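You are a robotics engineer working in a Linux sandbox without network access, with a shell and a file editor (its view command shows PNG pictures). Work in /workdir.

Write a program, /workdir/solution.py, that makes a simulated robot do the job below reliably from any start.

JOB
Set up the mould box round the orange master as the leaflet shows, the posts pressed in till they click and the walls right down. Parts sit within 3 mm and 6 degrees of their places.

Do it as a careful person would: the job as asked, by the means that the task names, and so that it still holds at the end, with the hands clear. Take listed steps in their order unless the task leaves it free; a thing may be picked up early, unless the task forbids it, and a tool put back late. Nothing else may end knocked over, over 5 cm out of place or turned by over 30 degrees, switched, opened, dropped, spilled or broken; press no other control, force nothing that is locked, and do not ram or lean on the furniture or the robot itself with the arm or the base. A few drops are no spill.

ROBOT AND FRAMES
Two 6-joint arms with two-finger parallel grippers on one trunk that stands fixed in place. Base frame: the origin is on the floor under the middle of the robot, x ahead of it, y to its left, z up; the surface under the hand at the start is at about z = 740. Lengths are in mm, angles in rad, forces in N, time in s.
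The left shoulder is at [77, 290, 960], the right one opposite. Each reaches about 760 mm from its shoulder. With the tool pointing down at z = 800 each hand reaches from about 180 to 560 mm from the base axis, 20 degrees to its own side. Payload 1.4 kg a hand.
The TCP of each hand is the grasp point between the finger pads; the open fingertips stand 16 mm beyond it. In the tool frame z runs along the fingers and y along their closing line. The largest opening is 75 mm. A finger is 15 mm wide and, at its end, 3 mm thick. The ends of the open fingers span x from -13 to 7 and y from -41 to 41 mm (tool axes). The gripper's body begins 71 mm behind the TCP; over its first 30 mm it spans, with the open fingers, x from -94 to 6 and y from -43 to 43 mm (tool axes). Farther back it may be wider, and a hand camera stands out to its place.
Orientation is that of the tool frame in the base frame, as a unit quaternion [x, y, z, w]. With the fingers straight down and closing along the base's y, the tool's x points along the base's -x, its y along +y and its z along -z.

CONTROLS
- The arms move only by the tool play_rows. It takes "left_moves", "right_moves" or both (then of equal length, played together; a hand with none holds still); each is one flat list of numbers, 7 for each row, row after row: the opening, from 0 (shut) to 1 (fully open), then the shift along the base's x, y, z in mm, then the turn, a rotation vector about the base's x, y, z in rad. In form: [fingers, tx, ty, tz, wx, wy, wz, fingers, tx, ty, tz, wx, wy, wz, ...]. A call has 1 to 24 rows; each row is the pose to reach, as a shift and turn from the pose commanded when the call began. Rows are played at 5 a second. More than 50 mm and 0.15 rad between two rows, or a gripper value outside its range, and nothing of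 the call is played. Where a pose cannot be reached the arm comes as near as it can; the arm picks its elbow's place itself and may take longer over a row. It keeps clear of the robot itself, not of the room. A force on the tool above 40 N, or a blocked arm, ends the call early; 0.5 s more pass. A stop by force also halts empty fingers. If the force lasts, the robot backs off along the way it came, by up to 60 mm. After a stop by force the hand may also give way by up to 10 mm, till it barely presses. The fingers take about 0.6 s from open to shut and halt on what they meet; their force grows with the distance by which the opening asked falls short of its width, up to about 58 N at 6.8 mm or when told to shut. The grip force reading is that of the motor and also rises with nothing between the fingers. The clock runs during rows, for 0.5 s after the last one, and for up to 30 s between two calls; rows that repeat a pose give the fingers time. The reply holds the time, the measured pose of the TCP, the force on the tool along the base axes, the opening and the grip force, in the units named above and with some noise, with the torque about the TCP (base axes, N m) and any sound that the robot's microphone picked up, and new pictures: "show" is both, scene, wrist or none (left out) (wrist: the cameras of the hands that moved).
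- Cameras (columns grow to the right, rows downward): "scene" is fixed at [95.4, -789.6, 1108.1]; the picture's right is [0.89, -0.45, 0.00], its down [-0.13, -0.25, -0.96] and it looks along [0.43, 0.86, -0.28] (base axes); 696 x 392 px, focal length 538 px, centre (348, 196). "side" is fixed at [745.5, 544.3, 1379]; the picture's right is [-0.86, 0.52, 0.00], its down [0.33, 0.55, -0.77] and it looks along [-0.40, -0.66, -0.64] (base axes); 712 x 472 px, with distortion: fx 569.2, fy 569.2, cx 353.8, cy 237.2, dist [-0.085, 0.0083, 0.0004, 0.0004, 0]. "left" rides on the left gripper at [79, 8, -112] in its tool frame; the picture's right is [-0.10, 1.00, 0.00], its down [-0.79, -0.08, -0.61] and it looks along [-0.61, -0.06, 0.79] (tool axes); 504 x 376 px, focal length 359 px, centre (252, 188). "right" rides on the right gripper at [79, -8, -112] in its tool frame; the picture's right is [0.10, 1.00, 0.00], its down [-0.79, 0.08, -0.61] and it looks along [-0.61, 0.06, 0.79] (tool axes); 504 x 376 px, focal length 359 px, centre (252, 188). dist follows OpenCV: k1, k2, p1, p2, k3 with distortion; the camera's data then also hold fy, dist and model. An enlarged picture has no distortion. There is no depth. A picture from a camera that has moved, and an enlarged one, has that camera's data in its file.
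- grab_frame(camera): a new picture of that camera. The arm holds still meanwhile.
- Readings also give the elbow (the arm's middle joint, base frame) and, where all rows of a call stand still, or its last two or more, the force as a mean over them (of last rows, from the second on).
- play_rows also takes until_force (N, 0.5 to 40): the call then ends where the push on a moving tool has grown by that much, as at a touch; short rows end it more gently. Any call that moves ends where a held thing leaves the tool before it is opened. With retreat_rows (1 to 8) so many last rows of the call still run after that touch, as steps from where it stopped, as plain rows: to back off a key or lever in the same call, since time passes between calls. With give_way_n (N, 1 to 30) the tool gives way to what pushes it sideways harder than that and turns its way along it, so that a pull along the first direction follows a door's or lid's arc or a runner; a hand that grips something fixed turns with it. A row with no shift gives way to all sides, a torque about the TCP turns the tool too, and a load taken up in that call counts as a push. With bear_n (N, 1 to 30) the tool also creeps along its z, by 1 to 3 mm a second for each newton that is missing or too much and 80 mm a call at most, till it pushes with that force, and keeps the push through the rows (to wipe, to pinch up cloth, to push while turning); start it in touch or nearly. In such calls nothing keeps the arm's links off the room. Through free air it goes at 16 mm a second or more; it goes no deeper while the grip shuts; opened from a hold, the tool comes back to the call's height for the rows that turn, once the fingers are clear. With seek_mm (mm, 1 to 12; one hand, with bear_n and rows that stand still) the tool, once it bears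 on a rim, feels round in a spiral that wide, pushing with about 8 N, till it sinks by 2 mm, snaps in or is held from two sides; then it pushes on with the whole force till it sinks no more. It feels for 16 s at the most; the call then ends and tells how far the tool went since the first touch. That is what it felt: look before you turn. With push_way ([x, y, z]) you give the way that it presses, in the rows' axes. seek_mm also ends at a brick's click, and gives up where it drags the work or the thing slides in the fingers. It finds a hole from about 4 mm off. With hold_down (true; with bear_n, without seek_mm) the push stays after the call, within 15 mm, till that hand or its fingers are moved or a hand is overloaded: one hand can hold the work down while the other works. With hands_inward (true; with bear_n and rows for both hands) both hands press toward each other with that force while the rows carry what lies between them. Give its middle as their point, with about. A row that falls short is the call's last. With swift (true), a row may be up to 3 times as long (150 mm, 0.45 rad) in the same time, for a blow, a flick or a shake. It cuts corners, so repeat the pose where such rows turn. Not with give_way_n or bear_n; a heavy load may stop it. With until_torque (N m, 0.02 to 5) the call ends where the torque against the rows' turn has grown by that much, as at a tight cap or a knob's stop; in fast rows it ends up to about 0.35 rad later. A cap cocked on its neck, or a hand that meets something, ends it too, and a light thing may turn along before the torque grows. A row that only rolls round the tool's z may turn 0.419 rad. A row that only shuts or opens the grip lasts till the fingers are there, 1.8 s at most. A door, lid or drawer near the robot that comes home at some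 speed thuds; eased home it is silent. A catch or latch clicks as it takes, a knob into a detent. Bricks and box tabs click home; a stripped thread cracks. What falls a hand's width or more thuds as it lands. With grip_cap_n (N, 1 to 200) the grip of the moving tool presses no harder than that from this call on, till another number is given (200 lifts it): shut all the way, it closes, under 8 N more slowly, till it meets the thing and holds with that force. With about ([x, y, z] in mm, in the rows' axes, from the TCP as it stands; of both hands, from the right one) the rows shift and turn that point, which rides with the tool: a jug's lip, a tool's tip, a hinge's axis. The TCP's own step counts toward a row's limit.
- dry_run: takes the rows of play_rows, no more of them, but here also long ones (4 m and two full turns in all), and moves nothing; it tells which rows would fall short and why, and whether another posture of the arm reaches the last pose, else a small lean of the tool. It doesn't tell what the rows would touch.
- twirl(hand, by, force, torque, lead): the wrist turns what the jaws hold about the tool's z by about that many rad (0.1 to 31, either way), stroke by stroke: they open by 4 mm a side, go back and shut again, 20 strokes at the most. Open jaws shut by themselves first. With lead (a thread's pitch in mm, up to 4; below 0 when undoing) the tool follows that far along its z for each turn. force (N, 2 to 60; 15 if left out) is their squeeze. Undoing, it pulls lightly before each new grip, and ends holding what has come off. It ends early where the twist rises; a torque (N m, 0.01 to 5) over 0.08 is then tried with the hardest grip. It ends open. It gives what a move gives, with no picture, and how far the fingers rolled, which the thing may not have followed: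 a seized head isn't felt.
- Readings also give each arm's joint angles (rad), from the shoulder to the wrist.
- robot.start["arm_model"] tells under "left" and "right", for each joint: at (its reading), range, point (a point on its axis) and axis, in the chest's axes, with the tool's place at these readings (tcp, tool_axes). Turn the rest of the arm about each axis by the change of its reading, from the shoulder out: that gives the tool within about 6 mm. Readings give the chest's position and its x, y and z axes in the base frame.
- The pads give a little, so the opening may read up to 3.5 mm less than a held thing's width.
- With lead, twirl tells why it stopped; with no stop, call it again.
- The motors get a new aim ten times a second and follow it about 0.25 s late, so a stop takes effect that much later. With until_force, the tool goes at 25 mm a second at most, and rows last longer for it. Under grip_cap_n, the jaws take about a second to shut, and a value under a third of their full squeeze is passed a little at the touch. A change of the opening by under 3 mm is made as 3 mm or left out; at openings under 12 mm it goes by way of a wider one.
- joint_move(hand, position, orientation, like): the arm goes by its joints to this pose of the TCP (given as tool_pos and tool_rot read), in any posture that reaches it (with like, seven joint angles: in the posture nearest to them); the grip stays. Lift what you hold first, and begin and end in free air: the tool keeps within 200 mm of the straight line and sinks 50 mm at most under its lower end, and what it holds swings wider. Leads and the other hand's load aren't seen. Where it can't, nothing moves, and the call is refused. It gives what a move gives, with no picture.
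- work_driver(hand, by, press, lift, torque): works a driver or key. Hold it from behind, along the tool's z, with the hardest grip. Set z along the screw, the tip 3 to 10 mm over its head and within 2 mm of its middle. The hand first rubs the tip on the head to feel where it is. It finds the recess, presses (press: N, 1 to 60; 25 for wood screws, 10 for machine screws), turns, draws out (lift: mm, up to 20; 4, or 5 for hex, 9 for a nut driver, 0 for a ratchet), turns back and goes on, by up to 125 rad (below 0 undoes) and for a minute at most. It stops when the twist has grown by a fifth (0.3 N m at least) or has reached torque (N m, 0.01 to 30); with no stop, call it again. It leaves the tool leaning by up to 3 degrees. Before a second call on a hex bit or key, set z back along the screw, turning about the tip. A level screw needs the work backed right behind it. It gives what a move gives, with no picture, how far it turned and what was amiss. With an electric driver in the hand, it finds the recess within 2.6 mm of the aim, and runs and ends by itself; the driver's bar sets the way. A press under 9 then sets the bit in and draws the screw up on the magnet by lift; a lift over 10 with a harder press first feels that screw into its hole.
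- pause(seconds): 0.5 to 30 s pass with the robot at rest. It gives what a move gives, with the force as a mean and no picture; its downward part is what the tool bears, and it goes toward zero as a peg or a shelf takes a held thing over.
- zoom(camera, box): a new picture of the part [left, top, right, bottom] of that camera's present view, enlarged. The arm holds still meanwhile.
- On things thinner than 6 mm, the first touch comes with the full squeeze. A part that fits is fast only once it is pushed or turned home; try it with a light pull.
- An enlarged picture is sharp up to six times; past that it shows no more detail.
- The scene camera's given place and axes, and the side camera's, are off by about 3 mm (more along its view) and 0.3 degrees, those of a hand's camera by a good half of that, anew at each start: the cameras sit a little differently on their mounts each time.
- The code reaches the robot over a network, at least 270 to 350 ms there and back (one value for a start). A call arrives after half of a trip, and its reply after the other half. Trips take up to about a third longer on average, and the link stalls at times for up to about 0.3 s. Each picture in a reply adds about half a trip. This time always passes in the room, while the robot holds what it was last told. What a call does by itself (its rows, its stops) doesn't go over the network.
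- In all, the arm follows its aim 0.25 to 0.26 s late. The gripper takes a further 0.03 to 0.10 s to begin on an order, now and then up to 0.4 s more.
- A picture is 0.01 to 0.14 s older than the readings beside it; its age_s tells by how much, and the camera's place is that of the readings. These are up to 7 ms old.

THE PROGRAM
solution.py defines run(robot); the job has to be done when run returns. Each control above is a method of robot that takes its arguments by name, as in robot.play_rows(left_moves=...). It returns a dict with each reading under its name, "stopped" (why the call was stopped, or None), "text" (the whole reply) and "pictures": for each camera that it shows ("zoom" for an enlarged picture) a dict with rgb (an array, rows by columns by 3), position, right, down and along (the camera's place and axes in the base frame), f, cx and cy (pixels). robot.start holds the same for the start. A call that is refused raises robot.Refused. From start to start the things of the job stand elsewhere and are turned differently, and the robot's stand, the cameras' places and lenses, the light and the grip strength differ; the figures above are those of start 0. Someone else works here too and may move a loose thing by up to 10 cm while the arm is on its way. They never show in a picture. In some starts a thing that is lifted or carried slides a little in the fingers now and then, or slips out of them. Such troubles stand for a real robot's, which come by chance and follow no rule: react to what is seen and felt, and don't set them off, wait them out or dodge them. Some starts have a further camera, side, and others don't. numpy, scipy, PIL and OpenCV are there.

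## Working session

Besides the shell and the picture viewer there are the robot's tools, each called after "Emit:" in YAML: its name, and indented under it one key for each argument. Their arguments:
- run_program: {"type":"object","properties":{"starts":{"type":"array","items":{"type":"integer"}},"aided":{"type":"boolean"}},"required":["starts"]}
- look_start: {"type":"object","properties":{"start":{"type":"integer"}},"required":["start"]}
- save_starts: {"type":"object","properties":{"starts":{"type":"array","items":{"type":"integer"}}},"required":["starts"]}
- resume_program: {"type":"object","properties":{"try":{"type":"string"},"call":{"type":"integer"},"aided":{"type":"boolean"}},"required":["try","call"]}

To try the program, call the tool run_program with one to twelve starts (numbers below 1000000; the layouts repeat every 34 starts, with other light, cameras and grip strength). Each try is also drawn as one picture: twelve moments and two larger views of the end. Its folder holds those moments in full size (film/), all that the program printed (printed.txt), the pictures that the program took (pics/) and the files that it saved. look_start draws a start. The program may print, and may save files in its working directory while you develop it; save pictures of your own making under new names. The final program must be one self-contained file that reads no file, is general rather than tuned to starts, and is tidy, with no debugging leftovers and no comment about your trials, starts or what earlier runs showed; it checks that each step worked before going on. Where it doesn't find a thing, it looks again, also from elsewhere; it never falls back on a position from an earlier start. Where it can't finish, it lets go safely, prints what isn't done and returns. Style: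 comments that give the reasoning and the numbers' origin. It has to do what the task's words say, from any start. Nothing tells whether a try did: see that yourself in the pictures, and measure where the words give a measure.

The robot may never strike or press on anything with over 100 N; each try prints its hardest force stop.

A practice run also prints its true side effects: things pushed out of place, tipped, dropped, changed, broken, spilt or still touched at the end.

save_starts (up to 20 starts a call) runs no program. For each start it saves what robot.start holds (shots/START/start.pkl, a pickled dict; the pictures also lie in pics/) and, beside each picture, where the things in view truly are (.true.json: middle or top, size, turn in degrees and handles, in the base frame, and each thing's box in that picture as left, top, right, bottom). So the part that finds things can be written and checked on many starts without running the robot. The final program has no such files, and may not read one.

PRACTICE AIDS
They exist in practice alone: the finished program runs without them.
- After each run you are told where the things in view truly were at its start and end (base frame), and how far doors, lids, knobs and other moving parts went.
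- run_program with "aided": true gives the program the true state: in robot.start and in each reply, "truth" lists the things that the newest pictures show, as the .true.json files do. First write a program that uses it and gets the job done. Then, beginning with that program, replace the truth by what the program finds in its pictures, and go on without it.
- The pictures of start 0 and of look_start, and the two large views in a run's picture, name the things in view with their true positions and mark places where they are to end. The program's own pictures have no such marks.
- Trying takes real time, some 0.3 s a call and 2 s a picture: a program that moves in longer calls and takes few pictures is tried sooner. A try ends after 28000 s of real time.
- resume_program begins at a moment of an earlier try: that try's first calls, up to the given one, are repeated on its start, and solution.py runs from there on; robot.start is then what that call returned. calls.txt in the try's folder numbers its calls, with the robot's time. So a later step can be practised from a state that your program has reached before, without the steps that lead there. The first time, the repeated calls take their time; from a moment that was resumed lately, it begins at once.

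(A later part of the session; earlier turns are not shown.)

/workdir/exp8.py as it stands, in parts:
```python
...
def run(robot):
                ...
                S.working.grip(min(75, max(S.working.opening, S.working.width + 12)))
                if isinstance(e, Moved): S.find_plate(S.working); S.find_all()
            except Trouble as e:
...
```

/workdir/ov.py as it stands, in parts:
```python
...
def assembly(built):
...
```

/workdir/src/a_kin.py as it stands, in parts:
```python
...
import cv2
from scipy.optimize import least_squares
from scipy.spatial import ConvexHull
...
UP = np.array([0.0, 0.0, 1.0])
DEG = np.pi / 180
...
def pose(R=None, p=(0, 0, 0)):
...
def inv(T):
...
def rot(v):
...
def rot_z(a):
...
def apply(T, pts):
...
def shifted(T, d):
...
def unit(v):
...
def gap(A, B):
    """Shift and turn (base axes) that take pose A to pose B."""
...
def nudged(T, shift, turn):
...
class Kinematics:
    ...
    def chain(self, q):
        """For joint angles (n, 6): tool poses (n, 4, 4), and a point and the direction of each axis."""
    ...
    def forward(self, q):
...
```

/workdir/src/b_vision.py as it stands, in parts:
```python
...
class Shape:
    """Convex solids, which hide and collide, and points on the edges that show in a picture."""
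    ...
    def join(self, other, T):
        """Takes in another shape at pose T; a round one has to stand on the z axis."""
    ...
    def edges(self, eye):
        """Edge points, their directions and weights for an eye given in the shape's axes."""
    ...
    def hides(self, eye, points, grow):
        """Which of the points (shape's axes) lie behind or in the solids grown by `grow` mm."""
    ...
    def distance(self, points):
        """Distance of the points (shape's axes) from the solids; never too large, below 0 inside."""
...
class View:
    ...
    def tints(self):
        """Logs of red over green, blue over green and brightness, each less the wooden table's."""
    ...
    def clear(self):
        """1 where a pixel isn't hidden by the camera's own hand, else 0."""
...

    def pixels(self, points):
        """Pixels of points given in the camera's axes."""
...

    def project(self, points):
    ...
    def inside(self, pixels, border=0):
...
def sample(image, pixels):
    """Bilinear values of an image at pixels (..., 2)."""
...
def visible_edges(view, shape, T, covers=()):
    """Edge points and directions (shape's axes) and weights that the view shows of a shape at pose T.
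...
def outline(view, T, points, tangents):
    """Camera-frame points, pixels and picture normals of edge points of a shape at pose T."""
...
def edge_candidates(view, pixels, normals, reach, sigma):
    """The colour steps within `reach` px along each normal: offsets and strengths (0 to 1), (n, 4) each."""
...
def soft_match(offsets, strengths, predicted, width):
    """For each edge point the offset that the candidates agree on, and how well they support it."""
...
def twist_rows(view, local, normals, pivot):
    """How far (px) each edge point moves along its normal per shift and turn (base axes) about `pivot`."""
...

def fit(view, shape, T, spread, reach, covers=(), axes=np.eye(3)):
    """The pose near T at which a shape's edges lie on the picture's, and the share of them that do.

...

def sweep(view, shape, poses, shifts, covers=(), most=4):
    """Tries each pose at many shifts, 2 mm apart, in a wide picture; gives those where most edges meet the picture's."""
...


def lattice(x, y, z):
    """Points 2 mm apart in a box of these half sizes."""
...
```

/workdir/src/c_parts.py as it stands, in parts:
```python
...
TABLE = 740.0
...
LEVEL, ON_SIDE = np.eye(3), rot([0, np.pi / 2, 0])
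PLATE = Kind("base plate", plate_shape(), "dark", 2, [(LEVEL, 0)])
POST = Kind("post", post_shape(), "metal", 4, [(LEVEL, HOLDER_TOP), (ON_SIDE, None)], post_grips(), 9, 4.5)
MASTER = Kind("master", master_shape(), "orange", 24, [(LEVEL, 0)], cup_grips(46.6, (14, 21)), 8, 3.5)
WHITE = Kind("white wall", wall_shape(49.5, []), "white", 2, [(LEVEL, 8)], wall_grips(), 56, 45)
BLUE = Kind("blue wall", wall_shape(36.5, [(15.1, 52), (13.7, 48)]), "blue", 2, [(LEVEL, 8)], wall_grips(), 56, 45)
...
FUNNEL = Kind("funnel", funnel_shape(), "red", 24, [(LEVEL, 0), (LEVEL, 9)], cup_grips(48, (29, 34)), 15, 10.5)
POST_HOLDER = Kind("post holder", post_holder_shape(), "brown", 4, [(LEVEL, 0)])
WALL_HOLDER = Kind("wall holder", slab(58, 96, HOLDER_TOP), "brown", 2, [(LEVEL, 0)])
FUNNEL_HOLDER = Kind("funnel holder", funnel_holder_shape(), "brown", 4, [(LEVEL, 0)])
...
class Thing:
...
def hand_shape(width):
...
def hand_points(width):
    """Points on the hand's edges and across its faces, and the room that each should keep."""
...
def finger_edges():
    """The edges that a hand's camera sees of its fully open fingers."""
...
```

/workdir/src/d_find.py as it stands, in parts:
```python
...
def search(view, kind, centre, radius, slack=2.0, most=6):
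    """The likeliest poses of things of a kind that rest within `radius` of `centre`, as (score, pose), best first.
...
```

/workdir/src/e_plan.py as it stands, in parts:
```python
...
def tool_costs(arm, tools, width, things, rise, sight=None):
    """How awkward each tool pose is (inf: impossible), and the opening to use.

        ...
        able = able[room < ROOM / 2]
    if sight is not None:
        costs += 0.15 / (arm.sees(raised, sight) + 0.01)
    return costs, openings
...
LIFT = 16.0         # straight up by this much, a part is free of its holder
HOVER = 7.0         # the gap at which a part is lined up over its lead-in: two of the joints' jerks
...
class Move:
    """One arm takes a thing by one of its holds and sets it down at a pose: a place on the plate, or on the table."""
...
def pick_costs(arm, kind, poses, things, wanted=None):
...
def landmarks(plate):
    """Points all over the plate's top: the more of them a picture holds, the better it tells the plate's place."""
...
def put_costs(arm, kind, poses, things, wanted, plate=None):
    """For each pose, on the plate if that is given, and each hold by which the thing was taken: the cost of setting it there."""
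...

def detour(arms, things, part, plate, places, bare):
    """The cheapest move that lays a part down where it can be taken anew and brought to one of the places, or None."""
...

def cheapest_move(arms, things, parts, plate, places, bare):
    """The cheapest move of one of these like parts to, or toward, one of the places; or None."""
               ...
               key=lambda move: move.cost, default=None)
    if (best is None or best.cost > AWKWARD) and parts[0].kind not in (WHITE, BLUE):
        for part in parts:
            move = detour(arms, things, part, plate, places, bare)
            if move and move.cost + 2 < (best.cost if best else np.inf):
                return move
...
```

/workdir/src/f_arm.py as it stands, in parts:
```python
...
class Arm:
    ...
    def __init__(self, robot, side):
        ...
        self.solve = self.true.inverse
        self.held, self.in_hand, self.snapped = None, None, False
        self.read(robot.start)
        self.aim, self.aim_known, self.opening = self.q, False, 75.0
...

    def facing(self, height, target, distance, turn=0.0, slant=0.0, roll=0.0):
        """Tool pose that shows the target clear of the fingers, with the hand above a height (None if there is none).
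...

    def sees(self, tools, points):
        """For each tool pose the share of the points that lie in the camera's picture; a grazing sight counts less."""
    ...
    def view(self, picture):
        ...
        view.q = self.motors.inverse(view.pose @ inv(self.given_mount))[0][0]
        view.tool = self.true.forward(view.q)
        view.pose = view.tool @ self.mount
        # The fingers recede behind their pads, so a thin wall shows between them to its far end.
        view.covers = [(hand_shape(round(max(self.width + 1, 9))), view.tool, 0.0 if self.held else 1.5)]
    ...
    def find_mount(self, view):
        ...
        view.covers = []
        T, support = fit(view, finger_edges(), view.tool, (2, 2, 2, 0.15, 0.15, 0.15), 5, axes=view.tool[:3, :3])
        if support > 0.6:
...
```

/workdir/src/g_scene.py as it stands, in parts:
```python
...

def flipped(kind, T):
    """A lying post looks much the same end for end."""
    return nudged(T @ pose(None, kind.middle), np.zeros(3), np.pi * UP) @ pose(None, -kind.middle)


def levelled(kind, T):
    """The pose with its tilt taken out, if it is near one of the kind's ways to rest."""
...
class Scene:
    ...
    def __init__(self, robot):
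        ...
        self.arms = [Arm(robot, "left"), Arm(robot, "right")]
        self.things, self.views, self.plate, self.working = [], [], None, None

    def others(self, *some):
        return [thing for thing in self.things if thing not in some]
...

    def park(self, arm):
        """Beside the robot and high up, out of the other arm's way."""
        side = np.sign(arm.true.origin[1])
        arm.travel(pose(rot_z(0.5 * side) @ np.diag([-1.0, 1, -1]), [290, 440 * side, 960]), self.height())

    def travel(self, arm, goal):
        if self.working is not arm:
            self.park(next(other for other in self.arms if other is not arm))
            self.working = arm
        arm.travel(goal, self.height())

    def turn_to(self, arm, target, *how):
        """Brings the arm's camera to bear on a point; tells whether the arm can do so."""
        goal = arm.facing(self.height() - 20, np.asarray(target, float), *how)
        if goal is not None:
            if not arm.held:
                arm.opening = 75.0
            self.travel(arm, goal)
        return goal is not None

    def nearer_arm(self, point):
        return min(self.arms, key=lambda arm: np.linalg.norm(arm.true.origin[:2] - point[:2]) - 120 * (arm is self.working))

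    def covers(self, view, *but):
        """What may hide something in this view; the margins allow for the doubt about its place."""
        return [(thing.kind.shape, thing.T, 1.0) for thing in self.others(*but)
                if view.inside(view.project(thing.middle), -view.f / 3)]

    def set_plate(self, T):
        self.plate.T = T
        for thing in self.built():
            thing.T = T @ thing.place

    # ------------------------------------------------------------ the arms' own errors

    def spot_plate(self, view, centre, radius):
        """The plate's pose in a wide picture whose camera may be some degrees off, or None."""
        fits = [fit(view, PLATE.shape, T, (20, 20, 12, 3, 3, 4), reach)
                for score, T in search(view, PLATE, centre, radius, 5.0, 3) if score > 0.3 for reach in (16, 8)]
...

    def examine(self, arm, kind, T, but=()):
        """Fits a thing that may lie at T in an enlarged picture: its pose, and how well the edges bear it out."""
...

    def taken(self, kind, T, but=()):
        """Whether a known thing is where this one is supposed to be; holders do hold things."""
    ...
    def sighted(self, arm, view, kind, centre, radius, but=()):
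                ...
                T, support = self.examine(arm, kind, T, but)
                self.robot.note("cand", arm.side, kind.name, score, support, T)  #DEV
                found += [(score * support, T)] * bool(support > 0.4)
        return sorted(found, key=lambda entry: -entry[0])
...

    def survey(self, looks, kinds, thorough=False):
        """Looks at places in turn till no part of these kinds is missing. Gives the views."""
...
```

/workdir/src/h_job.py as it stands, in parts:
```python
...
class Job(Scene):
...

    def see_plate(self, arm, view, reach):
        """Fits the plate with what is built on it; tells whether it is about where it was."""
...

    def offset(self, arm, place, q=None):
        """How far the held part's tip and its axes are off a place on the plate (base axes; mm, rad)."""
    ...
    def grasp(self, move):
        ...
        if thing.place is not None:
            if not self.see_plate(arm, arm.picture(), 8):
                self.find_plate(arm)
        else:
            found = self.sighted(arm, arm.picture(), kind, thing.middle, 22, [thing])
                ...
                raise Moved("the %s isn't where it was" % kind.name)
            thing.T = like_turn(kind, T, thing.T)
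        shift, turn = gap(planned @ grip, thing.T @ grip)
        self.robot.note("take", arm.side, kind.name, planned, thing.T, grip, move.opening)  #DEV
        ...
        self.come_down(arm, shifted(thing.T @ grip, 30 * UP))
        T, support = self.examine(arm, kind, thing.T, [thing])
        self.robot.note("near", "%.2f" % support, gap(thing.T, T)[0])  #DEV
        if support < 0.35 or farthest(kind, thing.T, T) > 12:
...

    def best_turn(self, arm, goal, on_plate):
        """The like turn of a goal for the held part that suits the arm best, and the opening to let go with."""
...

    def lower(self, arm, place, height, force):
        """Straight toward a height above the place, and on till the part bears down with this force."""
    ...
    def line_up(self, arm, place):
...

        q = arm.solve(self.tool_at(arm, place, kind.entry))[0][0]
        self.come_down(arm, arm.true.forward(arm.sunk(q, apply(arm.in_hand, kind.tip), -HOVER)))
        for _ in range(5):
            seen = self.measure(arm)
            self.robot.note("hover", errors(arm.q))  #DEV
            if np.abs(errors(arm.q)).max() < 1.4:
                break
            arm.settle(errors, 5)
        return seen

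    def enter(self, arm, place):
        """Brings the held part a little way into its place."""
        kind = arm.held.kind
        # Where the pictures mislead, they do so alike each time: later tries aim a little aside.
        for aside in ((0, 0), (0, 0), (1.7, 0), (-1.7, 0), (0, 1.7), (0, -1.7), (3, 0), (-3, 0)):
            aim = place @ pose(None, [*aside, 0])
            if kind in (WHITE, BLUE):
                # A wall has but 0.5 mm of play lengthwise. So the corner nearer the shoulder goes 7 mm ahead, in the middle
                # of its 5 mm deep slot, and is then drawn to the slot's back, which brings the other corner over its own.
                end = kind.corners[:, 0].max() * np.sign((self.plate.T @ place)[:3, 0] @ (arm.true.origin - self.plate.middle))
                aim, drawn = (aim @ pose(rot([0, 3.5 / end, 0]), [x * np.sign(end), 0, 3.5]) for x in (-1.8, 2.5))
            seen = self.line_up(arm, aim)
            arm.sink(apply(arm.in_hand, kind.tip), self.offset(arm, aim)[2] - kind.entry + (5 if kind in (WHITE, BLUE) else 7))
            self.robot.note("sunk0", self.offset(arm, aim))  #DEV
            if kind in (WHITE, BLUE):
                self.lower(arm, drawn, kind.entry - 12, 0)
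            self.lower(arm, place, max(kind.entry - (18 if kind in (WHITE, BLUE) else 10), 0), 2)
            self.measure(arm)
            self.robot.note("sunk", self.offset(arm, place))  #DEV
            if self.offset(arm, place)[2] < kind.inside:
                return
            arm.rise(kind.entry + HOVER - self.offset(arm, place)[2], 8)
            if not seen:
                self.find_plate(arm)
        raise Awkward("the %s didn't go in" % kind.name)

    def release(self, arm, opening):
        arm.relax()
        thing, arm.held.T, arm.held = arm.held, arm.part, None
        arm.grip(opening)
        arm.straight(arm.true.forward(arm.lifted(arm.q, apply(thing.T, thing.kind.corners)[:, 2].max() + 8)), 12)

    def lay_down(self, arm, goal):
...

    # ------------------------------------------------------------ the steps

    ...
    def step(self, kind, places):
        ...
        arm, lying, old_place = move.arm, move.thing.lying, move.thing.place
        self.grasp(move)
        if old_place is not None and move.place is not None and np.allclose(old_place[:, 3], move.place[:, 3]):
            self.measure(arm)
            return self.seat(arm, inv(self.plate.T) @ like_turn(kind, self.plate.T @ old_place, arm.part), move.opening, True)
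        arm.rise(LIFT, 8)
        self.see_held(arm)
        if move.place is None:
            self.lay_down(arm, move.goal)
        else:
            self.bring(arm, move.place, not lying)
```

```bash
cd /workdir && cat > ed.py <<'E'
def sub(f,a,b,n=1):
    f='/workdir/src/'+f; s=open(f).read(); assert s.count(a)>=1,(f,a); open(f,'w').write(s.replace(a,b) if n==0 else s.replace(a,b,n))
def cut(f,a,b,new):
    """replace from the start of a up to the start of b"""
    f='/workdir/src/'+f; s=open(f).read(); i=s.index(a); j=s.index(b,i+1) if b else len(s); open(f,'w').write(s[:i]+new+s[j:])
E
python3 - <<'E'
from ed import *
sub('a_kin.py','from scipy.optimize','from scipy.linalg import block_diag\nfrom scipy.optimize')
cut('b_vision.py','def fit(view','def sweep(','''def shown(view, shape, T, covers):
    """The share of the edges that face the camera which lie in the picture and behind nothing."""
    eye = apply(inv(T), view.pose[:3, 3])
    points, _, weights = shape.edges(eye)
    return visible_edges(view, shape, T, [*view.covers, *covers])[2].sum() / weights[~shape.hides(eye, points, -0.12)].sum()


def doubt(pivot, spread, axes=np.eye(3)):
    """How far off something may be: shifts (mm) along `axes`, then turns (degrees) about them through the pivot."""
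    frame = np.kron(np.eye(2), axes)
    return pivot, frame @ np.diag((np.array(spread) * [1, 1, 1, DEG, DEG, DEG]) ** -2.0) @ frame.T


def fit_together(sights, doubts, reach):
    """Lays the edges of shapes on those of pictures, which are first sought within `reach` mm.

    A sight is (view, shape, pose, covers, the indices of the doubts that move the shape in that view).
    Gives a correction (4 x 4, base frame) for each doubt, and for each sight the share of its edges that were met.
    """
    def corrections():
        return [pose(rot(twist[3:]), pivot + twist[:3]) @ pose(None, -pivot) for (pivot, _), twist in zip(doubts, twists)]

    twists, prior = np.zeros((len(doubts), 6)), block_diag(*[information for _, information in doubts])
    scales = np.array([view.f / np.linalg.norm(apply(T, shape.points.mean(0)) - view.pose[:3, 3]) for view, shape, T, _, _ in sights])
    finest = np.maximum(2.0, 0.6 * scales)
    widest = np.maximum(reach * scales, finest)
    for spans in [*np.geomspace(widest, finest, 2 + int(2 * np.log(widest / finest).max())), finest]:
        terms, supports = {}, np.zeros(len(sights))
        for i, (view, shape, T, covers, indices) in enumerate(sights):
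            for k in indices:
                T = corrections()[k] @ T
            points, tangents, weights = visible_edges(view, shape, T, [*view.covers, *covers])
            if len(points) >= 12:
                local, pixels, normals = outline(view, T, points, tangents)
                rows = np.hstack([twist_rows(view, local, normals, pivot + twists[k, :3]) * (k in indices) for k, (pivot, _) in enumerate(doubts)])
                terms[i] = rows, weights, edge_candidates(view, pixels, normals, spans[i], max(0.7, round(min(spans[i] / 6, 3) * 2) / 2))
        step = np.zeros(twists.size)
        for narrowing in np.geomspace(0.6, 0.28, 4):
            information, pull = prior.copy(), -prior @ twists.ravel()
            for i, (rows, weights, candidates) in terms.items():
                found, agreed = soft_match(*candidates, rows @ step, narrowing * spans[i])
                # Neighbouring points err alike, so an outline is worth about 40 separate ones at most.
                trust = weights * agreed / (narrowing * spans[i]) ** 2 / max(1, weights.sum() / 40)
                information += rows.T @ (rows * trust[:, None])
                pull += rows.T @ (trust * found)
                supports[i] = (weights * agreed).sum() / weights.sum()
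            step = np.linalg.solve(information, pull)
        twists += step.reshape(-1, 6)
    return corrections(), supports


def fit(seen, shape, T, spread, reach, axes=np.eye(3)):
    """The pose near T at which a shape fits the pictures in `seen`, a list of (view, covers); and how well, in the mean."""
    sights = [(view, shape, T, covers, [0]) for view, covers in seen]
    corrections, supports = fit_together(sights, [doubt(apply(T, shape.points.mean(0)), spread, axes)], reach)
    return corrections[0] @ T, supports.mean()


def best_fit(seen, shape, T, others, spread, reach, axes=np.eye(3)):
    """Fits from T and from other poses that the thing may have jumped to, which have to fit clearly better."""
    def merit(found):
        return found[1] - 0.05 * min(np.linalg.norm(apply(found[0], shape.points) - apply(T, shape.points), axis=1).mean() / 6, 1)
    return max((fit(seen, shape, start, spread, r, axes) for start, r in [(T, reach), (T, reach / 2), *product(others, [2.5])]), key=merit)


''')
sub('b_vision.py','''    def pixels(self, points):''','''    def move(self, correction):
        self.pose = correction @ self.pose
        self.covers = [(shape, correction @ T, margin) for shape, T, margin in self.covers]

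    def pixels(self, points):''')
f='f_arm.py'
sub(f,'''T, support = fit(view, finger_edges(), view.tool, (2, 2, 2, 0.15, 0.15, 0.15), 5, axes=view.tool[:3, :3])''','''T, support = fit([(view, [])], finger_edges(), view.tool, (2, 2, 2, 0.15, 0.15, 0.15), 5, view.tool[:3, :3])''')
cut(f,'    def facing(','    def sees(','''    def aimed(self, target, azimuth, slant, distance, roll=0.0):
        """Tool pose that shows the target clear of the fingers, in the middle of the picture's upper half."""
        ray = unit(self.mount[:3, :3] @ [0, -0.24, 1])
        R = rot_z(azimuth) @ rot([0, np.arcsin(-ray[0]) - slant * DEG, 0]) @ np.diag([-1.0, 1, -1]) @ rot(roll * DEG * ray)
        return pose(R, target - R @ (self.mount[:3, 3] + distance * ray))

    def facing(self, height, target, distance, turn=0.0, slant=0.0, roll=0.0):
        """Tool pose within reach that shows the target, with the hand above a height (None if there is none).

        It looks `turn` degrees aside from the shoulder's line, from at least that distance and `slant` off the vertical.
        """
        azimuth = np.arctan2(*(target - self.true.origin)[1::-1]) + turn * DEG
        for steep, back in sorted(product(np.arange(slant, 70, 5), range(0, 200, 20)), key=lambda way: way[0] + way[1] / 5):
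            T = self.aimed(target, azimuth, steep, distance + back, roll)
            if self.solve(T)[1][0] > 0.05 and self.lowest(T[None])[0] > height:
                return T
        return None

    def body(self, q):
        """Balls (middles, radii) that hold the arm and its hand in each of these postures."""
        tools, joints, _ = self.true.chain(q)
        links = np.concatenate([np.linspace(joints[:, k], joints[:, k + 1], 7) for k in (1, 2, 3)]).reshape(-1, 3)
        hand = np.vstack([apply(T, hand_points(75)[0][::25]) for T in tools])
        return np.vstack([links, hand]), np.r_[np.full(len(links), 60.0), np.full(len(hand), 12.0)]

''')
sub(f,'self.held, self.in_hand, self.snapped = None, None, False','self.held, self.in_hand, self.snapped = None, None, False\n        self.shunned = []           # tool poses at which something has gone wrong')
f='e_plan.py'
sub(f,'''    if sight is not None:
''','''    for T in arm.shunned:
        costs += 2.5 * ((np.linalg.norm(tools[:, :3, 3] - T[:3, 3], axis=1) < 30) & ((tools[:, :3, :3] * T[:3, :3]).sum((1, 2)) > 2.95))
    if sight is not None:
''')
cut(f,'def detour(','def cheapest_move(','''def stopovers(arms, things, kind, plate, places, bare):
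    """For one free spot after another: the ways to rest a part there, and what it costs to bring it on to one of the places."""
    every = np.ones(len(kind.holds), bool)
    ends = [put_costs(arm, kind, plate.T @ places, things, every, plate).min(0) + np.where(kind.settled == np.arange(len(every)), 0, np.inf)
            for arm in arms]
    rest = next(T for T in kind.rests if apply(T, kind.corners)[:, 2].min() < TABLE + 1.5)
    yaws = [0] if kind.round else np.arange(0, 360 if rest[2, 2] < 0.5 else 180, 20)
    for spot in free_spots(things, np.hypot(*apply(rest, kind.corners)[:, :2].T).max(), bare):
        poses = np.array([pose(rot_z(yaw * DEG), spot) @ rest for yaw in yaws])
        onward = np.min([(pick_costs(arm, kind, poses, things, np.isfinite(end))[0] + end).min(1) for arm, end in zip(arms, ends)], 0)
        if np.isfinite(onward).any():
            yield poses[np.isfinite(onward)], onward[np.isfinite(onward)]


def detour(arms, things, part, plate, places, bare):
    """The cheapest move that lays a part down where it can be taken anew and brought to one of the places, or None."""
    kind, others, best = part.kind, [thing for thing in things if thing is not part], None
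    picks = [(arm, pick_costs(arm, kind, [part.T], others)) for arm in arms]
    picks = [(arm, pick) for arm, pick in picks if np.isfinite(pick[0]).any()]
    for tried, (poses, onward) in enumerate(stopovers(arms, others, kind, plate, places, bare) if picks else []):
        if best is not None and tried > 24:
            break
        for arm, pick in picks:
            costs = pick[0] + put_costs(arm, kind, poses, others, np.isfinite(pick[0][0])) + onward[:, None]
            i, j = np.unravel_index(costs.argmin(), costs.shape)
            if costs[i, j] < (best.cost if best else np.inf):
                best = Move(costs[i, j], arm, part, j, pick, poses[i])
    return best


''')
sub(f,''' and parts[0].kind not in (WHITE, BLUE):''',''':''')
sub(f,'''            if move and move.cost + 2 < (best.cost if best else np.inf):''','''            # A wall stood on the table is easily knocked over, so that is a last resort.
            if move and move.cost + (30 if part.kind in (WHITE, BLUE) else 2) < (best.cost if best else np.inf):''')
sub('c_parts.py','2, [(LEVEL, 8)], wall','2, [(LEVEL, 8), (LEVEL, 0)], wall',0)
f='g_scene.py'
cut(f,'def flipped(','def levelled(','''def flipped(T, middle):
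    """A lying post looks much the same end for end, about its own middle or about that of its slotted part."""
    return nudged(T @ pose(None, middle * UP), np.zeros(3), np.pi * UP) @ pose(None, -middle * UP)


''')
cut(f,'        self.things, self.views','    def others(','''        self.things, self.plate, self.wood = [], None, np.zeros(len(FLOOR), bool)
        self.working, self.parked, self.watcher = self.arms[0], None, None

    def partner(self, arm):
        return self.arms[arm is self.arms[0]]

''')
sub(f,'''

def flipped(''','''FLOOR = np.array([(x, y, TABLE) for x in range(150, 720, 6) for y in range(-380, 550, 6)])


def flipped(''')
cut(f,'    def park(','    def turn_to(','''    def park(self, arm):
        """Beside the robot and high up, out of the other arm's way."""
        side = np.sign(arm.true.origin[1])
        if self.parked is not arm:
            arm.travel(pose(rot_z(0.5 * side) @ np.diag([-1.0, 1, -1]), [290, 440 * side, 960]), self.height())
        self.parked, self.watcher = arm, None

    def travel(self, arm, goal):
        self.park(self.partner(arm))
        self.working = arm
        arm.travel(goal, self.height())

    def post_watcher(self, arm, shape, T, tools):
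        """Brings the idle arm's camera to where it sees a shape at T from another side than the working arm's does.

        It keeps 50 mm clear of the working arm, as that stands and at the given tool poses.
        """
        other, middle = self.partner(arm), apply(T, shape.points.mean(0))
        target, own = (middle + self.plate.middle) / 2, unit((middle - (tools[0] @ arm.mount)[:3, 3])[:2])
        poses = np.array([other.aimed(target, azimuth * DEG, slant, distance)
                          for azimuth in range(-135, 136, 15) for slant in (30, 43, 56) for distance in (330, 390, 450, 510)])
        q, margin = other.solve(poses)
        balls, radii = arm.body(np.vstack([arm.q, arm.solve(tools)[0]]))
        covers = [(hand_shape(round(arm.width)), tools[0], 3.0), *[(thing.kind.shape, thing.T, 0.0) for thing in self.built()]]
        merits = np.zeros(len(poses))
        for i in np.flatnonzero((margin > 0.05) & (other.lowest(poses) > self.height())):
            other.lens.pose = poses[i] @ other.mount
            ray = middle - other.lens.pose[:3, 3]
            merits[i] = shown(other.lens, shape, T, covers) * (0.3 + abs(own[0] * ray[1] - own[1] * ray[0]) / np.linalg.norm(ray)) / np.linalg.norm(ray)
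        for i in np.argsort(-merits)[:np.count_nonzero(merits)]:
            points, sizes = other.body(np.linspace(other.q, q[i], 4)[1:])
            if (np.linalg.norm(points[:, None] - balls, axis=2) - sizes[:, None] - radii).min() > 50:
                self.parked = None
                other.travel(poses[i], self.height())
                self.watcher = other
                return

''')
sub(f,'fits = [fit(view, PLATE.shape, T, (20','fits = [fit([(view, [])], PLATE.shape, T, (20')
cut(f,'    def examine(','    def taken(','''    def examine(self, arm, kind, T, but=(), either_way=True):
        """Fits a thing that may lie at T in an enlarged picture: its pose, and how well the edges bear it out (None if it is hidden)."""
        view = arm.zoom(apply(T, kind.corners))
        covers, spread = self.covers(view, *but), (5, 5, 2, 1.5, 1.5, 4)
        if shown(view, kind.shape, T, covers) < 0.2:
            return T, None
        starts = [T, flipped(T, 23.5), flipped(T, 28)] if kind is POST and abs(T[2, 2]) < 0.5 and either_way else [T]
        fits = [fit([(view, covers)], kind.shape, start, spread, reach) for start in starts for reach in (5, 2.5)]
        if 0.15 < max(support for _, support in fits) < 0.65:
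            fits += [fit([(view, covers)], kind.shape, shifted(start, step * way), spread, 3)
                     for start in starts[:2] for way in view.pose[:3, :2].T for step in (-4.5, 4.5)]
        self.robot.note("examine", arm.side, kind.name, T, fits, view.tool)  #DEV
        T, support = max(fits, key=lambda found: found[1])
        return levelled(kind, T), support

''')
sub(f,'''                self.robot.note("cand", arm.side, kind.name, score, support, T)  #DEV
                found += [(score * support, T)] * bool(support > 0.4)''','''                self.robot.note("cand", arm.side, kind.name, score, support or 0, T)  #DEV
                if support and support > 0.4:
                    found.append((score * support, T))''')
cut(f,'    def survey(',None,'''    def survey(self, looks, holders):
        """Looks at places in turn for the missing parts; notes what looks like holders, and where bare wood shows."""
        for x, y, turn in looks:
            wanted, arm = [kind for kind in COUNTS if self.missing(kind)], self.arms[0] if y > 20 else self.arms[1]
            if (wanted or turn == 0) and self.turn_to(arm, [x, y, TABLE], 340, turn, 5):
                view, centre = arm.picture(), np.array([x, y])
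                pixels = view.project(FLOOR)
                self.wood |= view.inside(pixels) & (sample(view.clear(), pixels) > 0.5) & (np.abs(sample(view.tints(), pixels)) < [0.08, 0.15, 0.6]).all(1)
                for kind in holders:
                    holders[kind] += search(view, kind, centre, 300, 4.0, 3)
                found = [(*entry, kind) for kind in wanted for entry in self.sighted(arm, view, kind, centre, 260)]
                for _, T, kind in sorted(found, key=lambda entry: -entry[0]):
                    T = self.confirm(arm, kind, T) if self.missing(kind) and not self.taken(kind, T) else None
                    if T is not None and not self.taken(kind, T):
                        self.things.append(Thing(kind, T))

    def bare(self, spot, radius):
        """Whether nothing unknown lies round a spot of the table."""
        return self.wood[np.hypot(*(FLOOR - spot)[:, :2].T) < radius].mean() > 0.92

    def find_all(self):
        """Finds the loose parts anew, and the holders, which only have to be kept clear of."""
        old_rack = [thing for thing in self.things if thing.kind is WALL_HOLDER]
        self.things, holders = [self.plate, *self.built()], {POST_HOLDER: [], FUNNEL_HOLDER: []}
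        self.wood[:] = False
        self.survey([(x, y, 0) for x, y in FIRST_LOOKS] + [(x, y, 20) for x, y in SECOND_LOOKS], holders)
        # The four walls stand in a row in their holder.
        walls = [thing for thing in self.others(*self.built()) if thing.kind in (WHITE, BLUE) and not thing.lying]
        if len(walls) == 4 and not old_rack:
            yaw = np.angle(sum((wall.T[0, 0] + 1j * wall.T[1, 0]) ** 2 for wall in walls)) / 2
            old_rack = [Thing(WALL_HOLDER, pose(rot_z(yaw), [*np.mean([wall.middle for wall in walls], 0)[:2], TABLE]))]
        self.things += old_rack
        for kind, found in holders.items():
            strangers = np.array([[*thing.middle[:2], TABLE + 10] for thing in self.things if thing.kind is not (POST if kind is POST_HOLDER else FUNNEL)])
            found = [(sum(score for score, U in found if np.linalg.norm((U - T)[:3, 3]) < 10), T) for _, T in found
                     if kind.bulk.distance(apply(inv(T), strangers)).min() > 0]
            self.things += [Thing(kind, T) for _, T in sorted(found, key=lambda entry: -entry[0])[:1]]
        for thing in self.things:
            self.wood |= thing.kind.bulk.distance(apply(inv(thing.T), FLOOR + 10 * UP)) < 12
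''')

f='h_job.py'
cut(f,'    def see_plate(','    def offset(','''    def assembly(self, *but):
        shape = Shape()
        for thing in [self.plate, *self.built()]:
            if thing not in but:
                shape.join(thing.kind.shape, inv(self.plate.T) @ thing.T)
        return shape

    def hindrances(self, view, *but):
        """What may hide something in this view, the hands and what they hold included."""
        hands = [(hand_shape(round(arm.width + 1)), arm.tool, 3.0) for arm in self.arms if np.linalg.norm((arm.tool - view.tool)[:3, 3]) > 50]
        held = [(arm.held.kind.shape, arm.part, 2.0) for arm in self.arms if arm.held and arm.held not in but]
        return self.covers(view, *but, *[arm.held for arm in self.arms]) + hands + held

    def see_plate(self, view, reach, *but):
        """The pose of the plate, with what is built on it, as this view has it; None if it isn't about where it was."""
        shape, last = self.assembly(*but), self.plate.T
        covers = self.hindrances(view, self.plate, *[thing for thing in self.built() if thing not in but])
        spread = (reach, reach, 3, 0.7, 0.7, 1.5)
        T, support = best_fit([(view, covers)], shape, last, [], spread, reach)
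        if support < 0.5:
            turned = [last @ pose(rot_z(a * DEG)) for a in (-2, 0, 2)]
            T, support = best_fit([(view, covers)], shape, last, sweep(view, shape, turned, lattice(reach + 4, reach + 4, 4), covers), spread, reach)
        self.robot.note("plate", view.side, support, self.plate.T, T, view.tool, [(t.kind.name, t.place) for t in self.built() if t not in but])  #DEV
        return T if support > 0.38 else None

    def find_plate(self):
        """Faces the plate with an empty hand; someone may have moved it by up to 10 cm."""
        for arm, turn in product([self.watcher or self.working, self.partner(self.watcher or self.working)], (0, 35, -35)):
            if not arm.held and self.turn_to(arm, self.plate.middle, 300, turn, 20):
                view = arm.picture()
                T = self.see_plate(view, 8)
                if T is None:
                    T = self.spot_plate(view, self.plate.middle, 150)
                if T is not None:
                    return self.set_plate(like_turn(PLATE, pose(rot_z(np.arctan2(T[1, 0], T[0, 0])), [*T[:2, 3], TABLE]), self.plate.T))
        raise Trouble("the base plate isn't seen")

    def see_held(self, arm, views):
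        """Measures how the part sits between the fingers; while it is hidden, the last measure stands."""
        kind, axes = arm.held.kind, arm.tool[:3, :3]
        seen = [(view, self.hindrances(view, arm.held)) for view in views]
        seen = [(view, covers) for view, covers in seen if shown(view, kind.shape, arm.part, covers) > 0.2]
        if seen:
            T, support = best_fit(seen, kind.shape, arm.part, [], (2, 1, 2, 1, 2, 1), 3, axes)
            if support < 0.55 or farthest(kind, arm.part, T) > 2.5:
                # It may have slid along the pads and turned between them.
                turned = [arm.tool @ between_pads(pose(rot([0, a * DEG, 0]))) @ arm.in_hand for a in range(-40, 41, 4)]
                others = [U for view, covers in seen for U in sweep(view, kind.shape, turned, lattice(16, 0, 20) @ axes.T, covers)]
                T, support = best_fit(seen, kind.shape, arm.part, others, (2, 1, 2, 1, 3, 1), 3, axes)
            self.robot.note("held", arm.side, kind.name, support, arm.in_hand, inv(arm.tool) @ T, arm.tool)  #DEV
            if support > 0.35:
                arm.in_hand = inv(arm.tool) @ T

    def measure(self, arm, thing, reach=4):
        """Brings a part, held or just let go, and the plate up to date, as the working arm's readings have them.

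        A hand's camera judges distance badly, and sees a wall only edge-on; so the idle arm's camera watches from
        the side. Gives how well the pictures bear out the part (None if it is hidden).
        """
        views = [arm.picture()]
        if self.watcher:
            views.append(self.watcher.zoom(np.vstack([apply(self.plate.T, PLATE.corners), apply(arm.part if arm.held else thing.T, thing.kind.corners)])))
        plates = [self.see_plate(view, r, thing) for view, r in zip(views, (reach, 7))]
        if all(T is None for T in plates):
            raise Trouble("the plate isn't where it was")
        if plates[0] is not None:
            self.set_plate(plates[0])
        if plates[-1] is None:
            views = views[:1]
        elif len(views) > 1:
            views[1].move(self.plate.T @ inv(plates[1]))
        if arm.held:
            self.see_held(arm, views)
        # Last, all is fitted together: the plate, the part, and the place of the second camera.
        T, shape, sights = arm.part if arm.held else thing.T, self.assembly(thing), []
        for i, view in enumerate(views):
            covers = self.hindrances(view, thing)
            if shown(view, thing.kind.shape, T, covers) > 0.2:
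                sights.append((view, thing.kind.shape, T, covers, [1, 2][:i + 1]))
        showing = len(sights)
        sights += [(view, shape, self.plate.T, self.hindrances(view, self.plate, *[other for other in self.built() if other is not thing]), [0, 2][:i + 1])
                   for i, view in enumerate(views) if plates[i] is not None]
        spread = (1.5, 0.7, 1.5, 1, 1.5, 1) if arm.held else (3,) * 6
        (plate, part, _), supports = fit_together(sights, [doubt(self.plate.middle, (3, 3, 2, 0.4, 0.4, 1)), doubt(apply(T, thing.kind.middle), spread, arm.tool[:3, :3]),
                                                           doubt(self.plate.middle, (3, 3, 3, 0.3, 0.3, 0.3))], 2.5 if arm.held else 4)
        self.set_plate(plate @ self.plate.T)
        if arm.held:
            arm.in_hand = inv(arm.tool) @ part @ T
        else:
            thing.T = part @ T
        self.robot.note("joint", thing.kind.name, supports, showing, T, part @ T, self.plate.T, [(v.side, v.pose) for v in views], _, [(t.kind.name, t.place) for t in self.built() if t is not thing])  #DEV
        return supports[:showing].max() if showing else None

''')
sub(f,'''            if not self.see_plate(arm, arm.picture(), 8):
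                self.find_plate(arm)
''','''            self.measure(arm, thing, 8)
''')
cut(f,'        T, support = self.examine(arm, kind, thing.T, [thing])\n        self.robot.note("near"','        T = like_turn(kind, T, thing.T)\n        self.land','''        T, support = self.examine(arm, kind, thing.T, [thing], False)
        self.robot.note("near", "%.2f" % (support or 0), gap(thing.T, T)[0])  #DEV
        if support is not None and (support < 0.35 or farthest(kind, thing.T, T) > 12):
            raise Trouble("the %s isn't under the hand" % kind.name)
''')
cut(f,'        q = arm.solve(self.tool_at(arm, place, kind.entry))','    # ------------------------------------------------------------ the steps','''        for _ in range(5):
            if _ == 0 or np.abs(errors(arm.q)).max() > 6:
                q = arm.solve(self.tool_at(arm, place, kind.entry))[0][0]
                self.come_down(arm, arm.true.forward(arm.sunk(q, apply(arm.in_hand, kind.tip), -HOVER)))
            else:
                arm.settle(errors, 5)
            self.watch(arm, place)
            self.measure(arm, arm.held)
            self.robot.note("hover", errors(arm.q))  #DEV
            if np.abs(errors(arm.q)).max() < 1.4:
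                break

    def watch(self, arm, place):
        if not self.watcher:
            self.post_watcher(arm, arm.held.kind.shape, shifted(self.plate.T @ place, arm.held.kind.entry * UP),
                              np.array([self.tool_at(arm, place, height) for height in (arm.held.kind.entry, 0)]))

    def enter(self, arm, place, aside):
        """Tries to bring the held part a little way into its place, aiming `aside` of it; tells whether it went in."""
        kind, aim = arm.held.kind, place @ pose(None, [*aside, 0])
        wall = kind in (WHITE, BLUE)
        if wall:
            # A wall has but 0.5 mm of play lengthwise. So the corner nearer the shoulder goes 7 mm ahead, in the middle
            # of its 5 mm deep slot, and is then drawn to the slot's back, which brings the other corner over its own.
            end = kind.corners[:, 0].max() * np.sign((self.plate.T @ place)[:3, 0] @ (arm.true.origin - self.plate.middle))
            aim, drawn = (aim @ pose(rot([0, 3.5 / end, 0]), [x * np.sign(end), 0, 3.5]) for x in (-1.8, 2.5))
        self.line_up(arm, aim)
        arm.sink(apply(arm.in_hand, kind.tip), self.offset(arm, aim)[2] - kind.entry + (5 if wall else 7))
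        self.robot.note("sunk0", self.offset(arm, aim))  #DEV
        if wall:
            self.lower(arm, drawn, kind.entry - 12, 0)
        self.lower(arm, place, max(kind.entry - (18 if wall else 10), 0), 2)
        self.measure(arm, arm.held)
        self.robot.note("sunk", self.offset(arm, place))  #DEV
        return self.offset(arm, place)[2] < kind.inside and np.linalg.norm(self.offset(arm, place)[3:5]) < 5 * DEG

    def seat(self, arm, place):
        """Takes an entered part right down; tells whether it is there."""
        if arm.held.kind is POST:
            # A post clicks at 16 to 20 N; at 30 N the robot calls its arm blocked.
            for force in (12, 16, 20, 24, 28):
                if not arm.snapped:
                    self.lower(arm, place, 0, force)
            return arm.snapped
        for force in (3, 6, 9):
            # Step by step, so that a part that sticks isn't leant on.
            for height in np.arange(self.offset(arm, place)[2] - 20, 0, -20):
                self.lower(arm, place, height, 0)
                if self.offset(arm, place)[2] > height + 10:
                    return False
            self.lower(arm, place, 0, force)
            self.measure(arm, arm.held)
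            self.robot.note("pressed", self.offset(arm, place), arm.snapped)  #DEV
            if self.offset(arm, place)[2] < 1.5:
                return True
        return False

    def release(self, arm, opening):
        arm.relax()
        thing, arm.held.T, arm.held = arm.held, arm.part, None
        arm.grip(opening)
        arm.straight(arm.true.forward(arm.lifted(arm.q, apply(thing.T, thing.kind.corners)[:, 2].max() + 8)), 12)

    def lay_down(self, arm, goal):
        thing = arm.held
        turn, opening = self.best_turn(arm, goal, False)
        self.travel(arm, shifted(goal @ turn @ inv(arm.in_hand), 25 * UP))
        self.see_held(arm, [arm.picture()])
        self.land(arm, shifted(goal @ turn @ inv(arm.in_hand), 6 * UP))
        arm.sink(apply(arm.in_hand, thing.kind.middle), 10)
        self.release(arm, opening)
        thing.T = levelled(thing.kind, thing.T)

    def leave(self, arm, place, opening, home):
        """Lets go of a part that is built in, and looks whether it stays in its place."""
        thing = arm.held
        thing.place = place
        self.release(arm, opening)
        arm.grip(75.0)
        thing.T = self.plate.T @ place
        support = self.measure(arm, thing)
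        off = gap(self.plate.T @ place, like_turn(thing.kind, thing.T, self.plate.T @ place))
        self.robot.note("placed", thing.kind.name, support or 0, off)  #DEV
        if support is not None and (support < 0.3 or np.hypot(*off[0][:2]) > 3):
            thing.place = None
            raise Moved("the %s didn't stay in its place" % thing.kind.name)
        thing.home, thing.T = home and (thing.kind is POST or off[0][2] < 2), self.plate.T @ place

    def build_in(self, arm, place, for_good):
        """Carries the held part to a place on the plate and builds it in."""
        kind = arm.held.kind
        turn, opening = self.best_turn(arm, self.plate.T @ place, True)
        self.travel(arm, arm.true.forward(arm.lifted(arm.solve(self.tool_at(arm, place @ turn, kind.entry + HOVER + 10))[0], self.height() - 10)))
        self.watch(arm, place @ turn)
        self.measure(arm, arm.held, 8)
        # Where the pictures mislead, they do so alike each time: later tries aim a little aside.
        for aside in ((0, 0), (0, 0), (1.7, 0), (-1.7, 0), (0, 1.7), (0, -1.7)):
            arm.shunned.append(self.tool_at(arm, place @ turn, 0))
            if not np.isfinite(tool_costs(arm, arm.shunned[-1][None], round(arm.width), self.others(arm.held), kind.entry + HOVER)[0][0]):
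                turn, opening = self.best_turn(arm, self.plate.T @ place, True)
            arm.shunned.pop()
            if self.enter(arm, place @ turn, aside) and (not for_good or self.seat(arm, place @ turn)):
                return self.leave(arm, place @ turn, opening, for_good)
            arm.rise(kind.entry + HOVER - self.offset(arm, place @ turn)[2], 8)
        arm.shunned.append(self.tool_at(arm, place @ turn, 0))
        raise Awkward("the %s didn't go in" % kind.name)

''')
cut(f,'        self.grasp(move)\n',None,'''        try:
            self.grasp(move)
        except Trouble:
            arm.shunned.append(move.tool)
            raise
        if old_place is not None and move.place is not None and np.allclose(old_place[:, 3], move.place[:, 3]):
            self.measure(arm, arm.held)
            place = inv(self.plate.T) @ like_turn(kind, self.plate.T @ old_place, arm.part)
            if self.seat(arm, place):
                return self.leave(arm, place, move.opening, True)
        arm.rise(LIFT + kind.entry * (old_place is not None), 8)
        if move.place is None:
            self.lay_down(arm, move.goal)
        else:
            self.build_in(arm, move.place, not lying)
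''')
sub(f,'''            arm.shunned.append(self.tool_at(arm, place @ turn, 0))
            if not np.isfinite(tool_costs(arm, arm.shunned[-1][None], round(arm.width), self.others(arm.held), kind.entry + HOVER)[0][0]):
                turn, opening = self.best_turn(arm, self.plate.T @ place, True)
            arm.shunned.pop()
''','''            turn, opening = self.best_turn(arm, self.plate.T @ place, True, turn)
''')
cut(f,'    def best_turn(','    def lower(','''    def best_turn(self, arm, goal, on_plate, begun=None):
        """The like turn of a goal for the held part that suits the arm best, and the opening to let go with."""
        kind = arm.held.kind
        rise, sight = (kind.entry + HOVER, landmarks(self.plate)) if on_plate else (LIFT, None)
        costs, openings = tool_costs(arm, goal @ kind.turns @ inv(arm.in_hand), round(arm.width), self.others(arm.held), rise, sight)
        if np.isinf(costs.min()):
            raise Awkward("the %s can't be set there as it is held" % kind.name)
        # A turn that has been begun with is kept as long as it can be.
        costs -= [100 * np.array_equal(turn, begun) for turn in kind.turns]
        return kind.turns[costs.argmin()], openings[costs.argmin()]

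''')
sub('f_arm.py','''        view.tool = self.true.forward(view.q)
''','''        view.tool = self.true.forward(view.q)
        view.side = self.side  #DEV
''')
E
sed -i 's/S.find_plate(S.working)/S.find_plate()/' exp8.py; ./build.sh exp8.py; grep -n "fit(" src/*.py | grep -v "def " | cut -c1-170
```

```text
src/b_vision.py:312:    return max((fit(seen, shape, start, spread, r, axes) for start, r in [(T, reach), (T, reach / 2), *product(others, [2.5])]), key=merit)
src/f_arm.py:245:        T, support = fit([(view, [])], finger_edges(), view.tool, (2, 2, 2, 0.15, 0.15, 0.15), 5, view.tool[:3, :3])
src/g_scene.py:112:        fits = [fit([(view, [])], PLATE.shape, T, (20, 20, 12, 3, 3, 4), reach)
src/g_scene.py:181:        fits = [fit([(view, covers)], kind.shape, start, spread, reach) for start in starts for reach in (5, 2.5)]
src/g_scene.py:183:            fits += [fit([(view, covers)], kind.shape, shifted(start, step * way), spread, 3)
src/h_job.py:46:        T, support = best_fit([(view, covers)], shape, last, [], spread, reach)
src/h_job.py:49:            T, support = best_fit([(view, covers)], shape, last, sweep(view, shape, turned, lattice(reach + 4, reach + 4, 4), covers), spread, reach)
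src/h_job.py:71:            T, support = best_fit(seen, kind.shape, arm.part, [], (2, 1, 2, 1, 2, 1), 3, axes)
src/h_job.py:76:                T, support = best_fit(seen, kind.shape, arm.part, others, (2, 1, 2, 1, 3, 1), 3, axes)
```

```bash
cd /workdir && wc -l src/*.py && cat build.sh exp8.py
```

```text
   170 src/a_kin.py
   335 src/b_vision.py
   278 src/c_parts.py
   112 src/d_find.py
    53 src/dev_log.py
   183 src/e_plan.py
   248 src/f_arm.py
   261 src/g_scene.py
   359 src/h_job.py
  1999 total
#!/bin/sh
# build.sh [extra files...]: development build with the logging wrapper
cd /workdir && cat src/[a-z]_*.py "$@" src/dev_log.py > solution.py && python3 -m py_compile solution.py
WALL_LIMIT = 1500
def run(robot):
    np.set_printoptions(precision=2, suppress=True, linewidth=200)
    S = Job(robot); S.calibrate(); S.find_all()
    robot.note("things", [(t.kind.name, t.T) for t in S.things]); n = 0
    for _ in range(24):
        if S.todo() is None: break
        try:
            S.step(*S.todo())
        except Trouble as e:
            print("TROUBLE", type(e).__name__, e, len(robot.log)); robot.note("trouble", str(e)); n += 1
            if n > 3: break
            try:
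                for arm in S.arms:
                    if arm.held and arm.width < 2:
                        print("  lost", arm.held.kind.name); arm.held = None; e = Moved("lost")
                        arm.rise(40); S.turn_to(arm, arm.tool[:3, 3] * [1, 1, 0] + TABLE * UP, 280, 0, 15); arm.picture()
                    if arm.held: n = 9
                if n > 3: break
                S.working.grip(min(75, max(S.working.opening, S.working.width + 12)))
                if isinstance(e, Moved): S.find_plate(); S.find_all()
            except Trouble as e:
                print("TROUBLE2", e, len(robot.log)); break
    print("built", len(S.built()))
```

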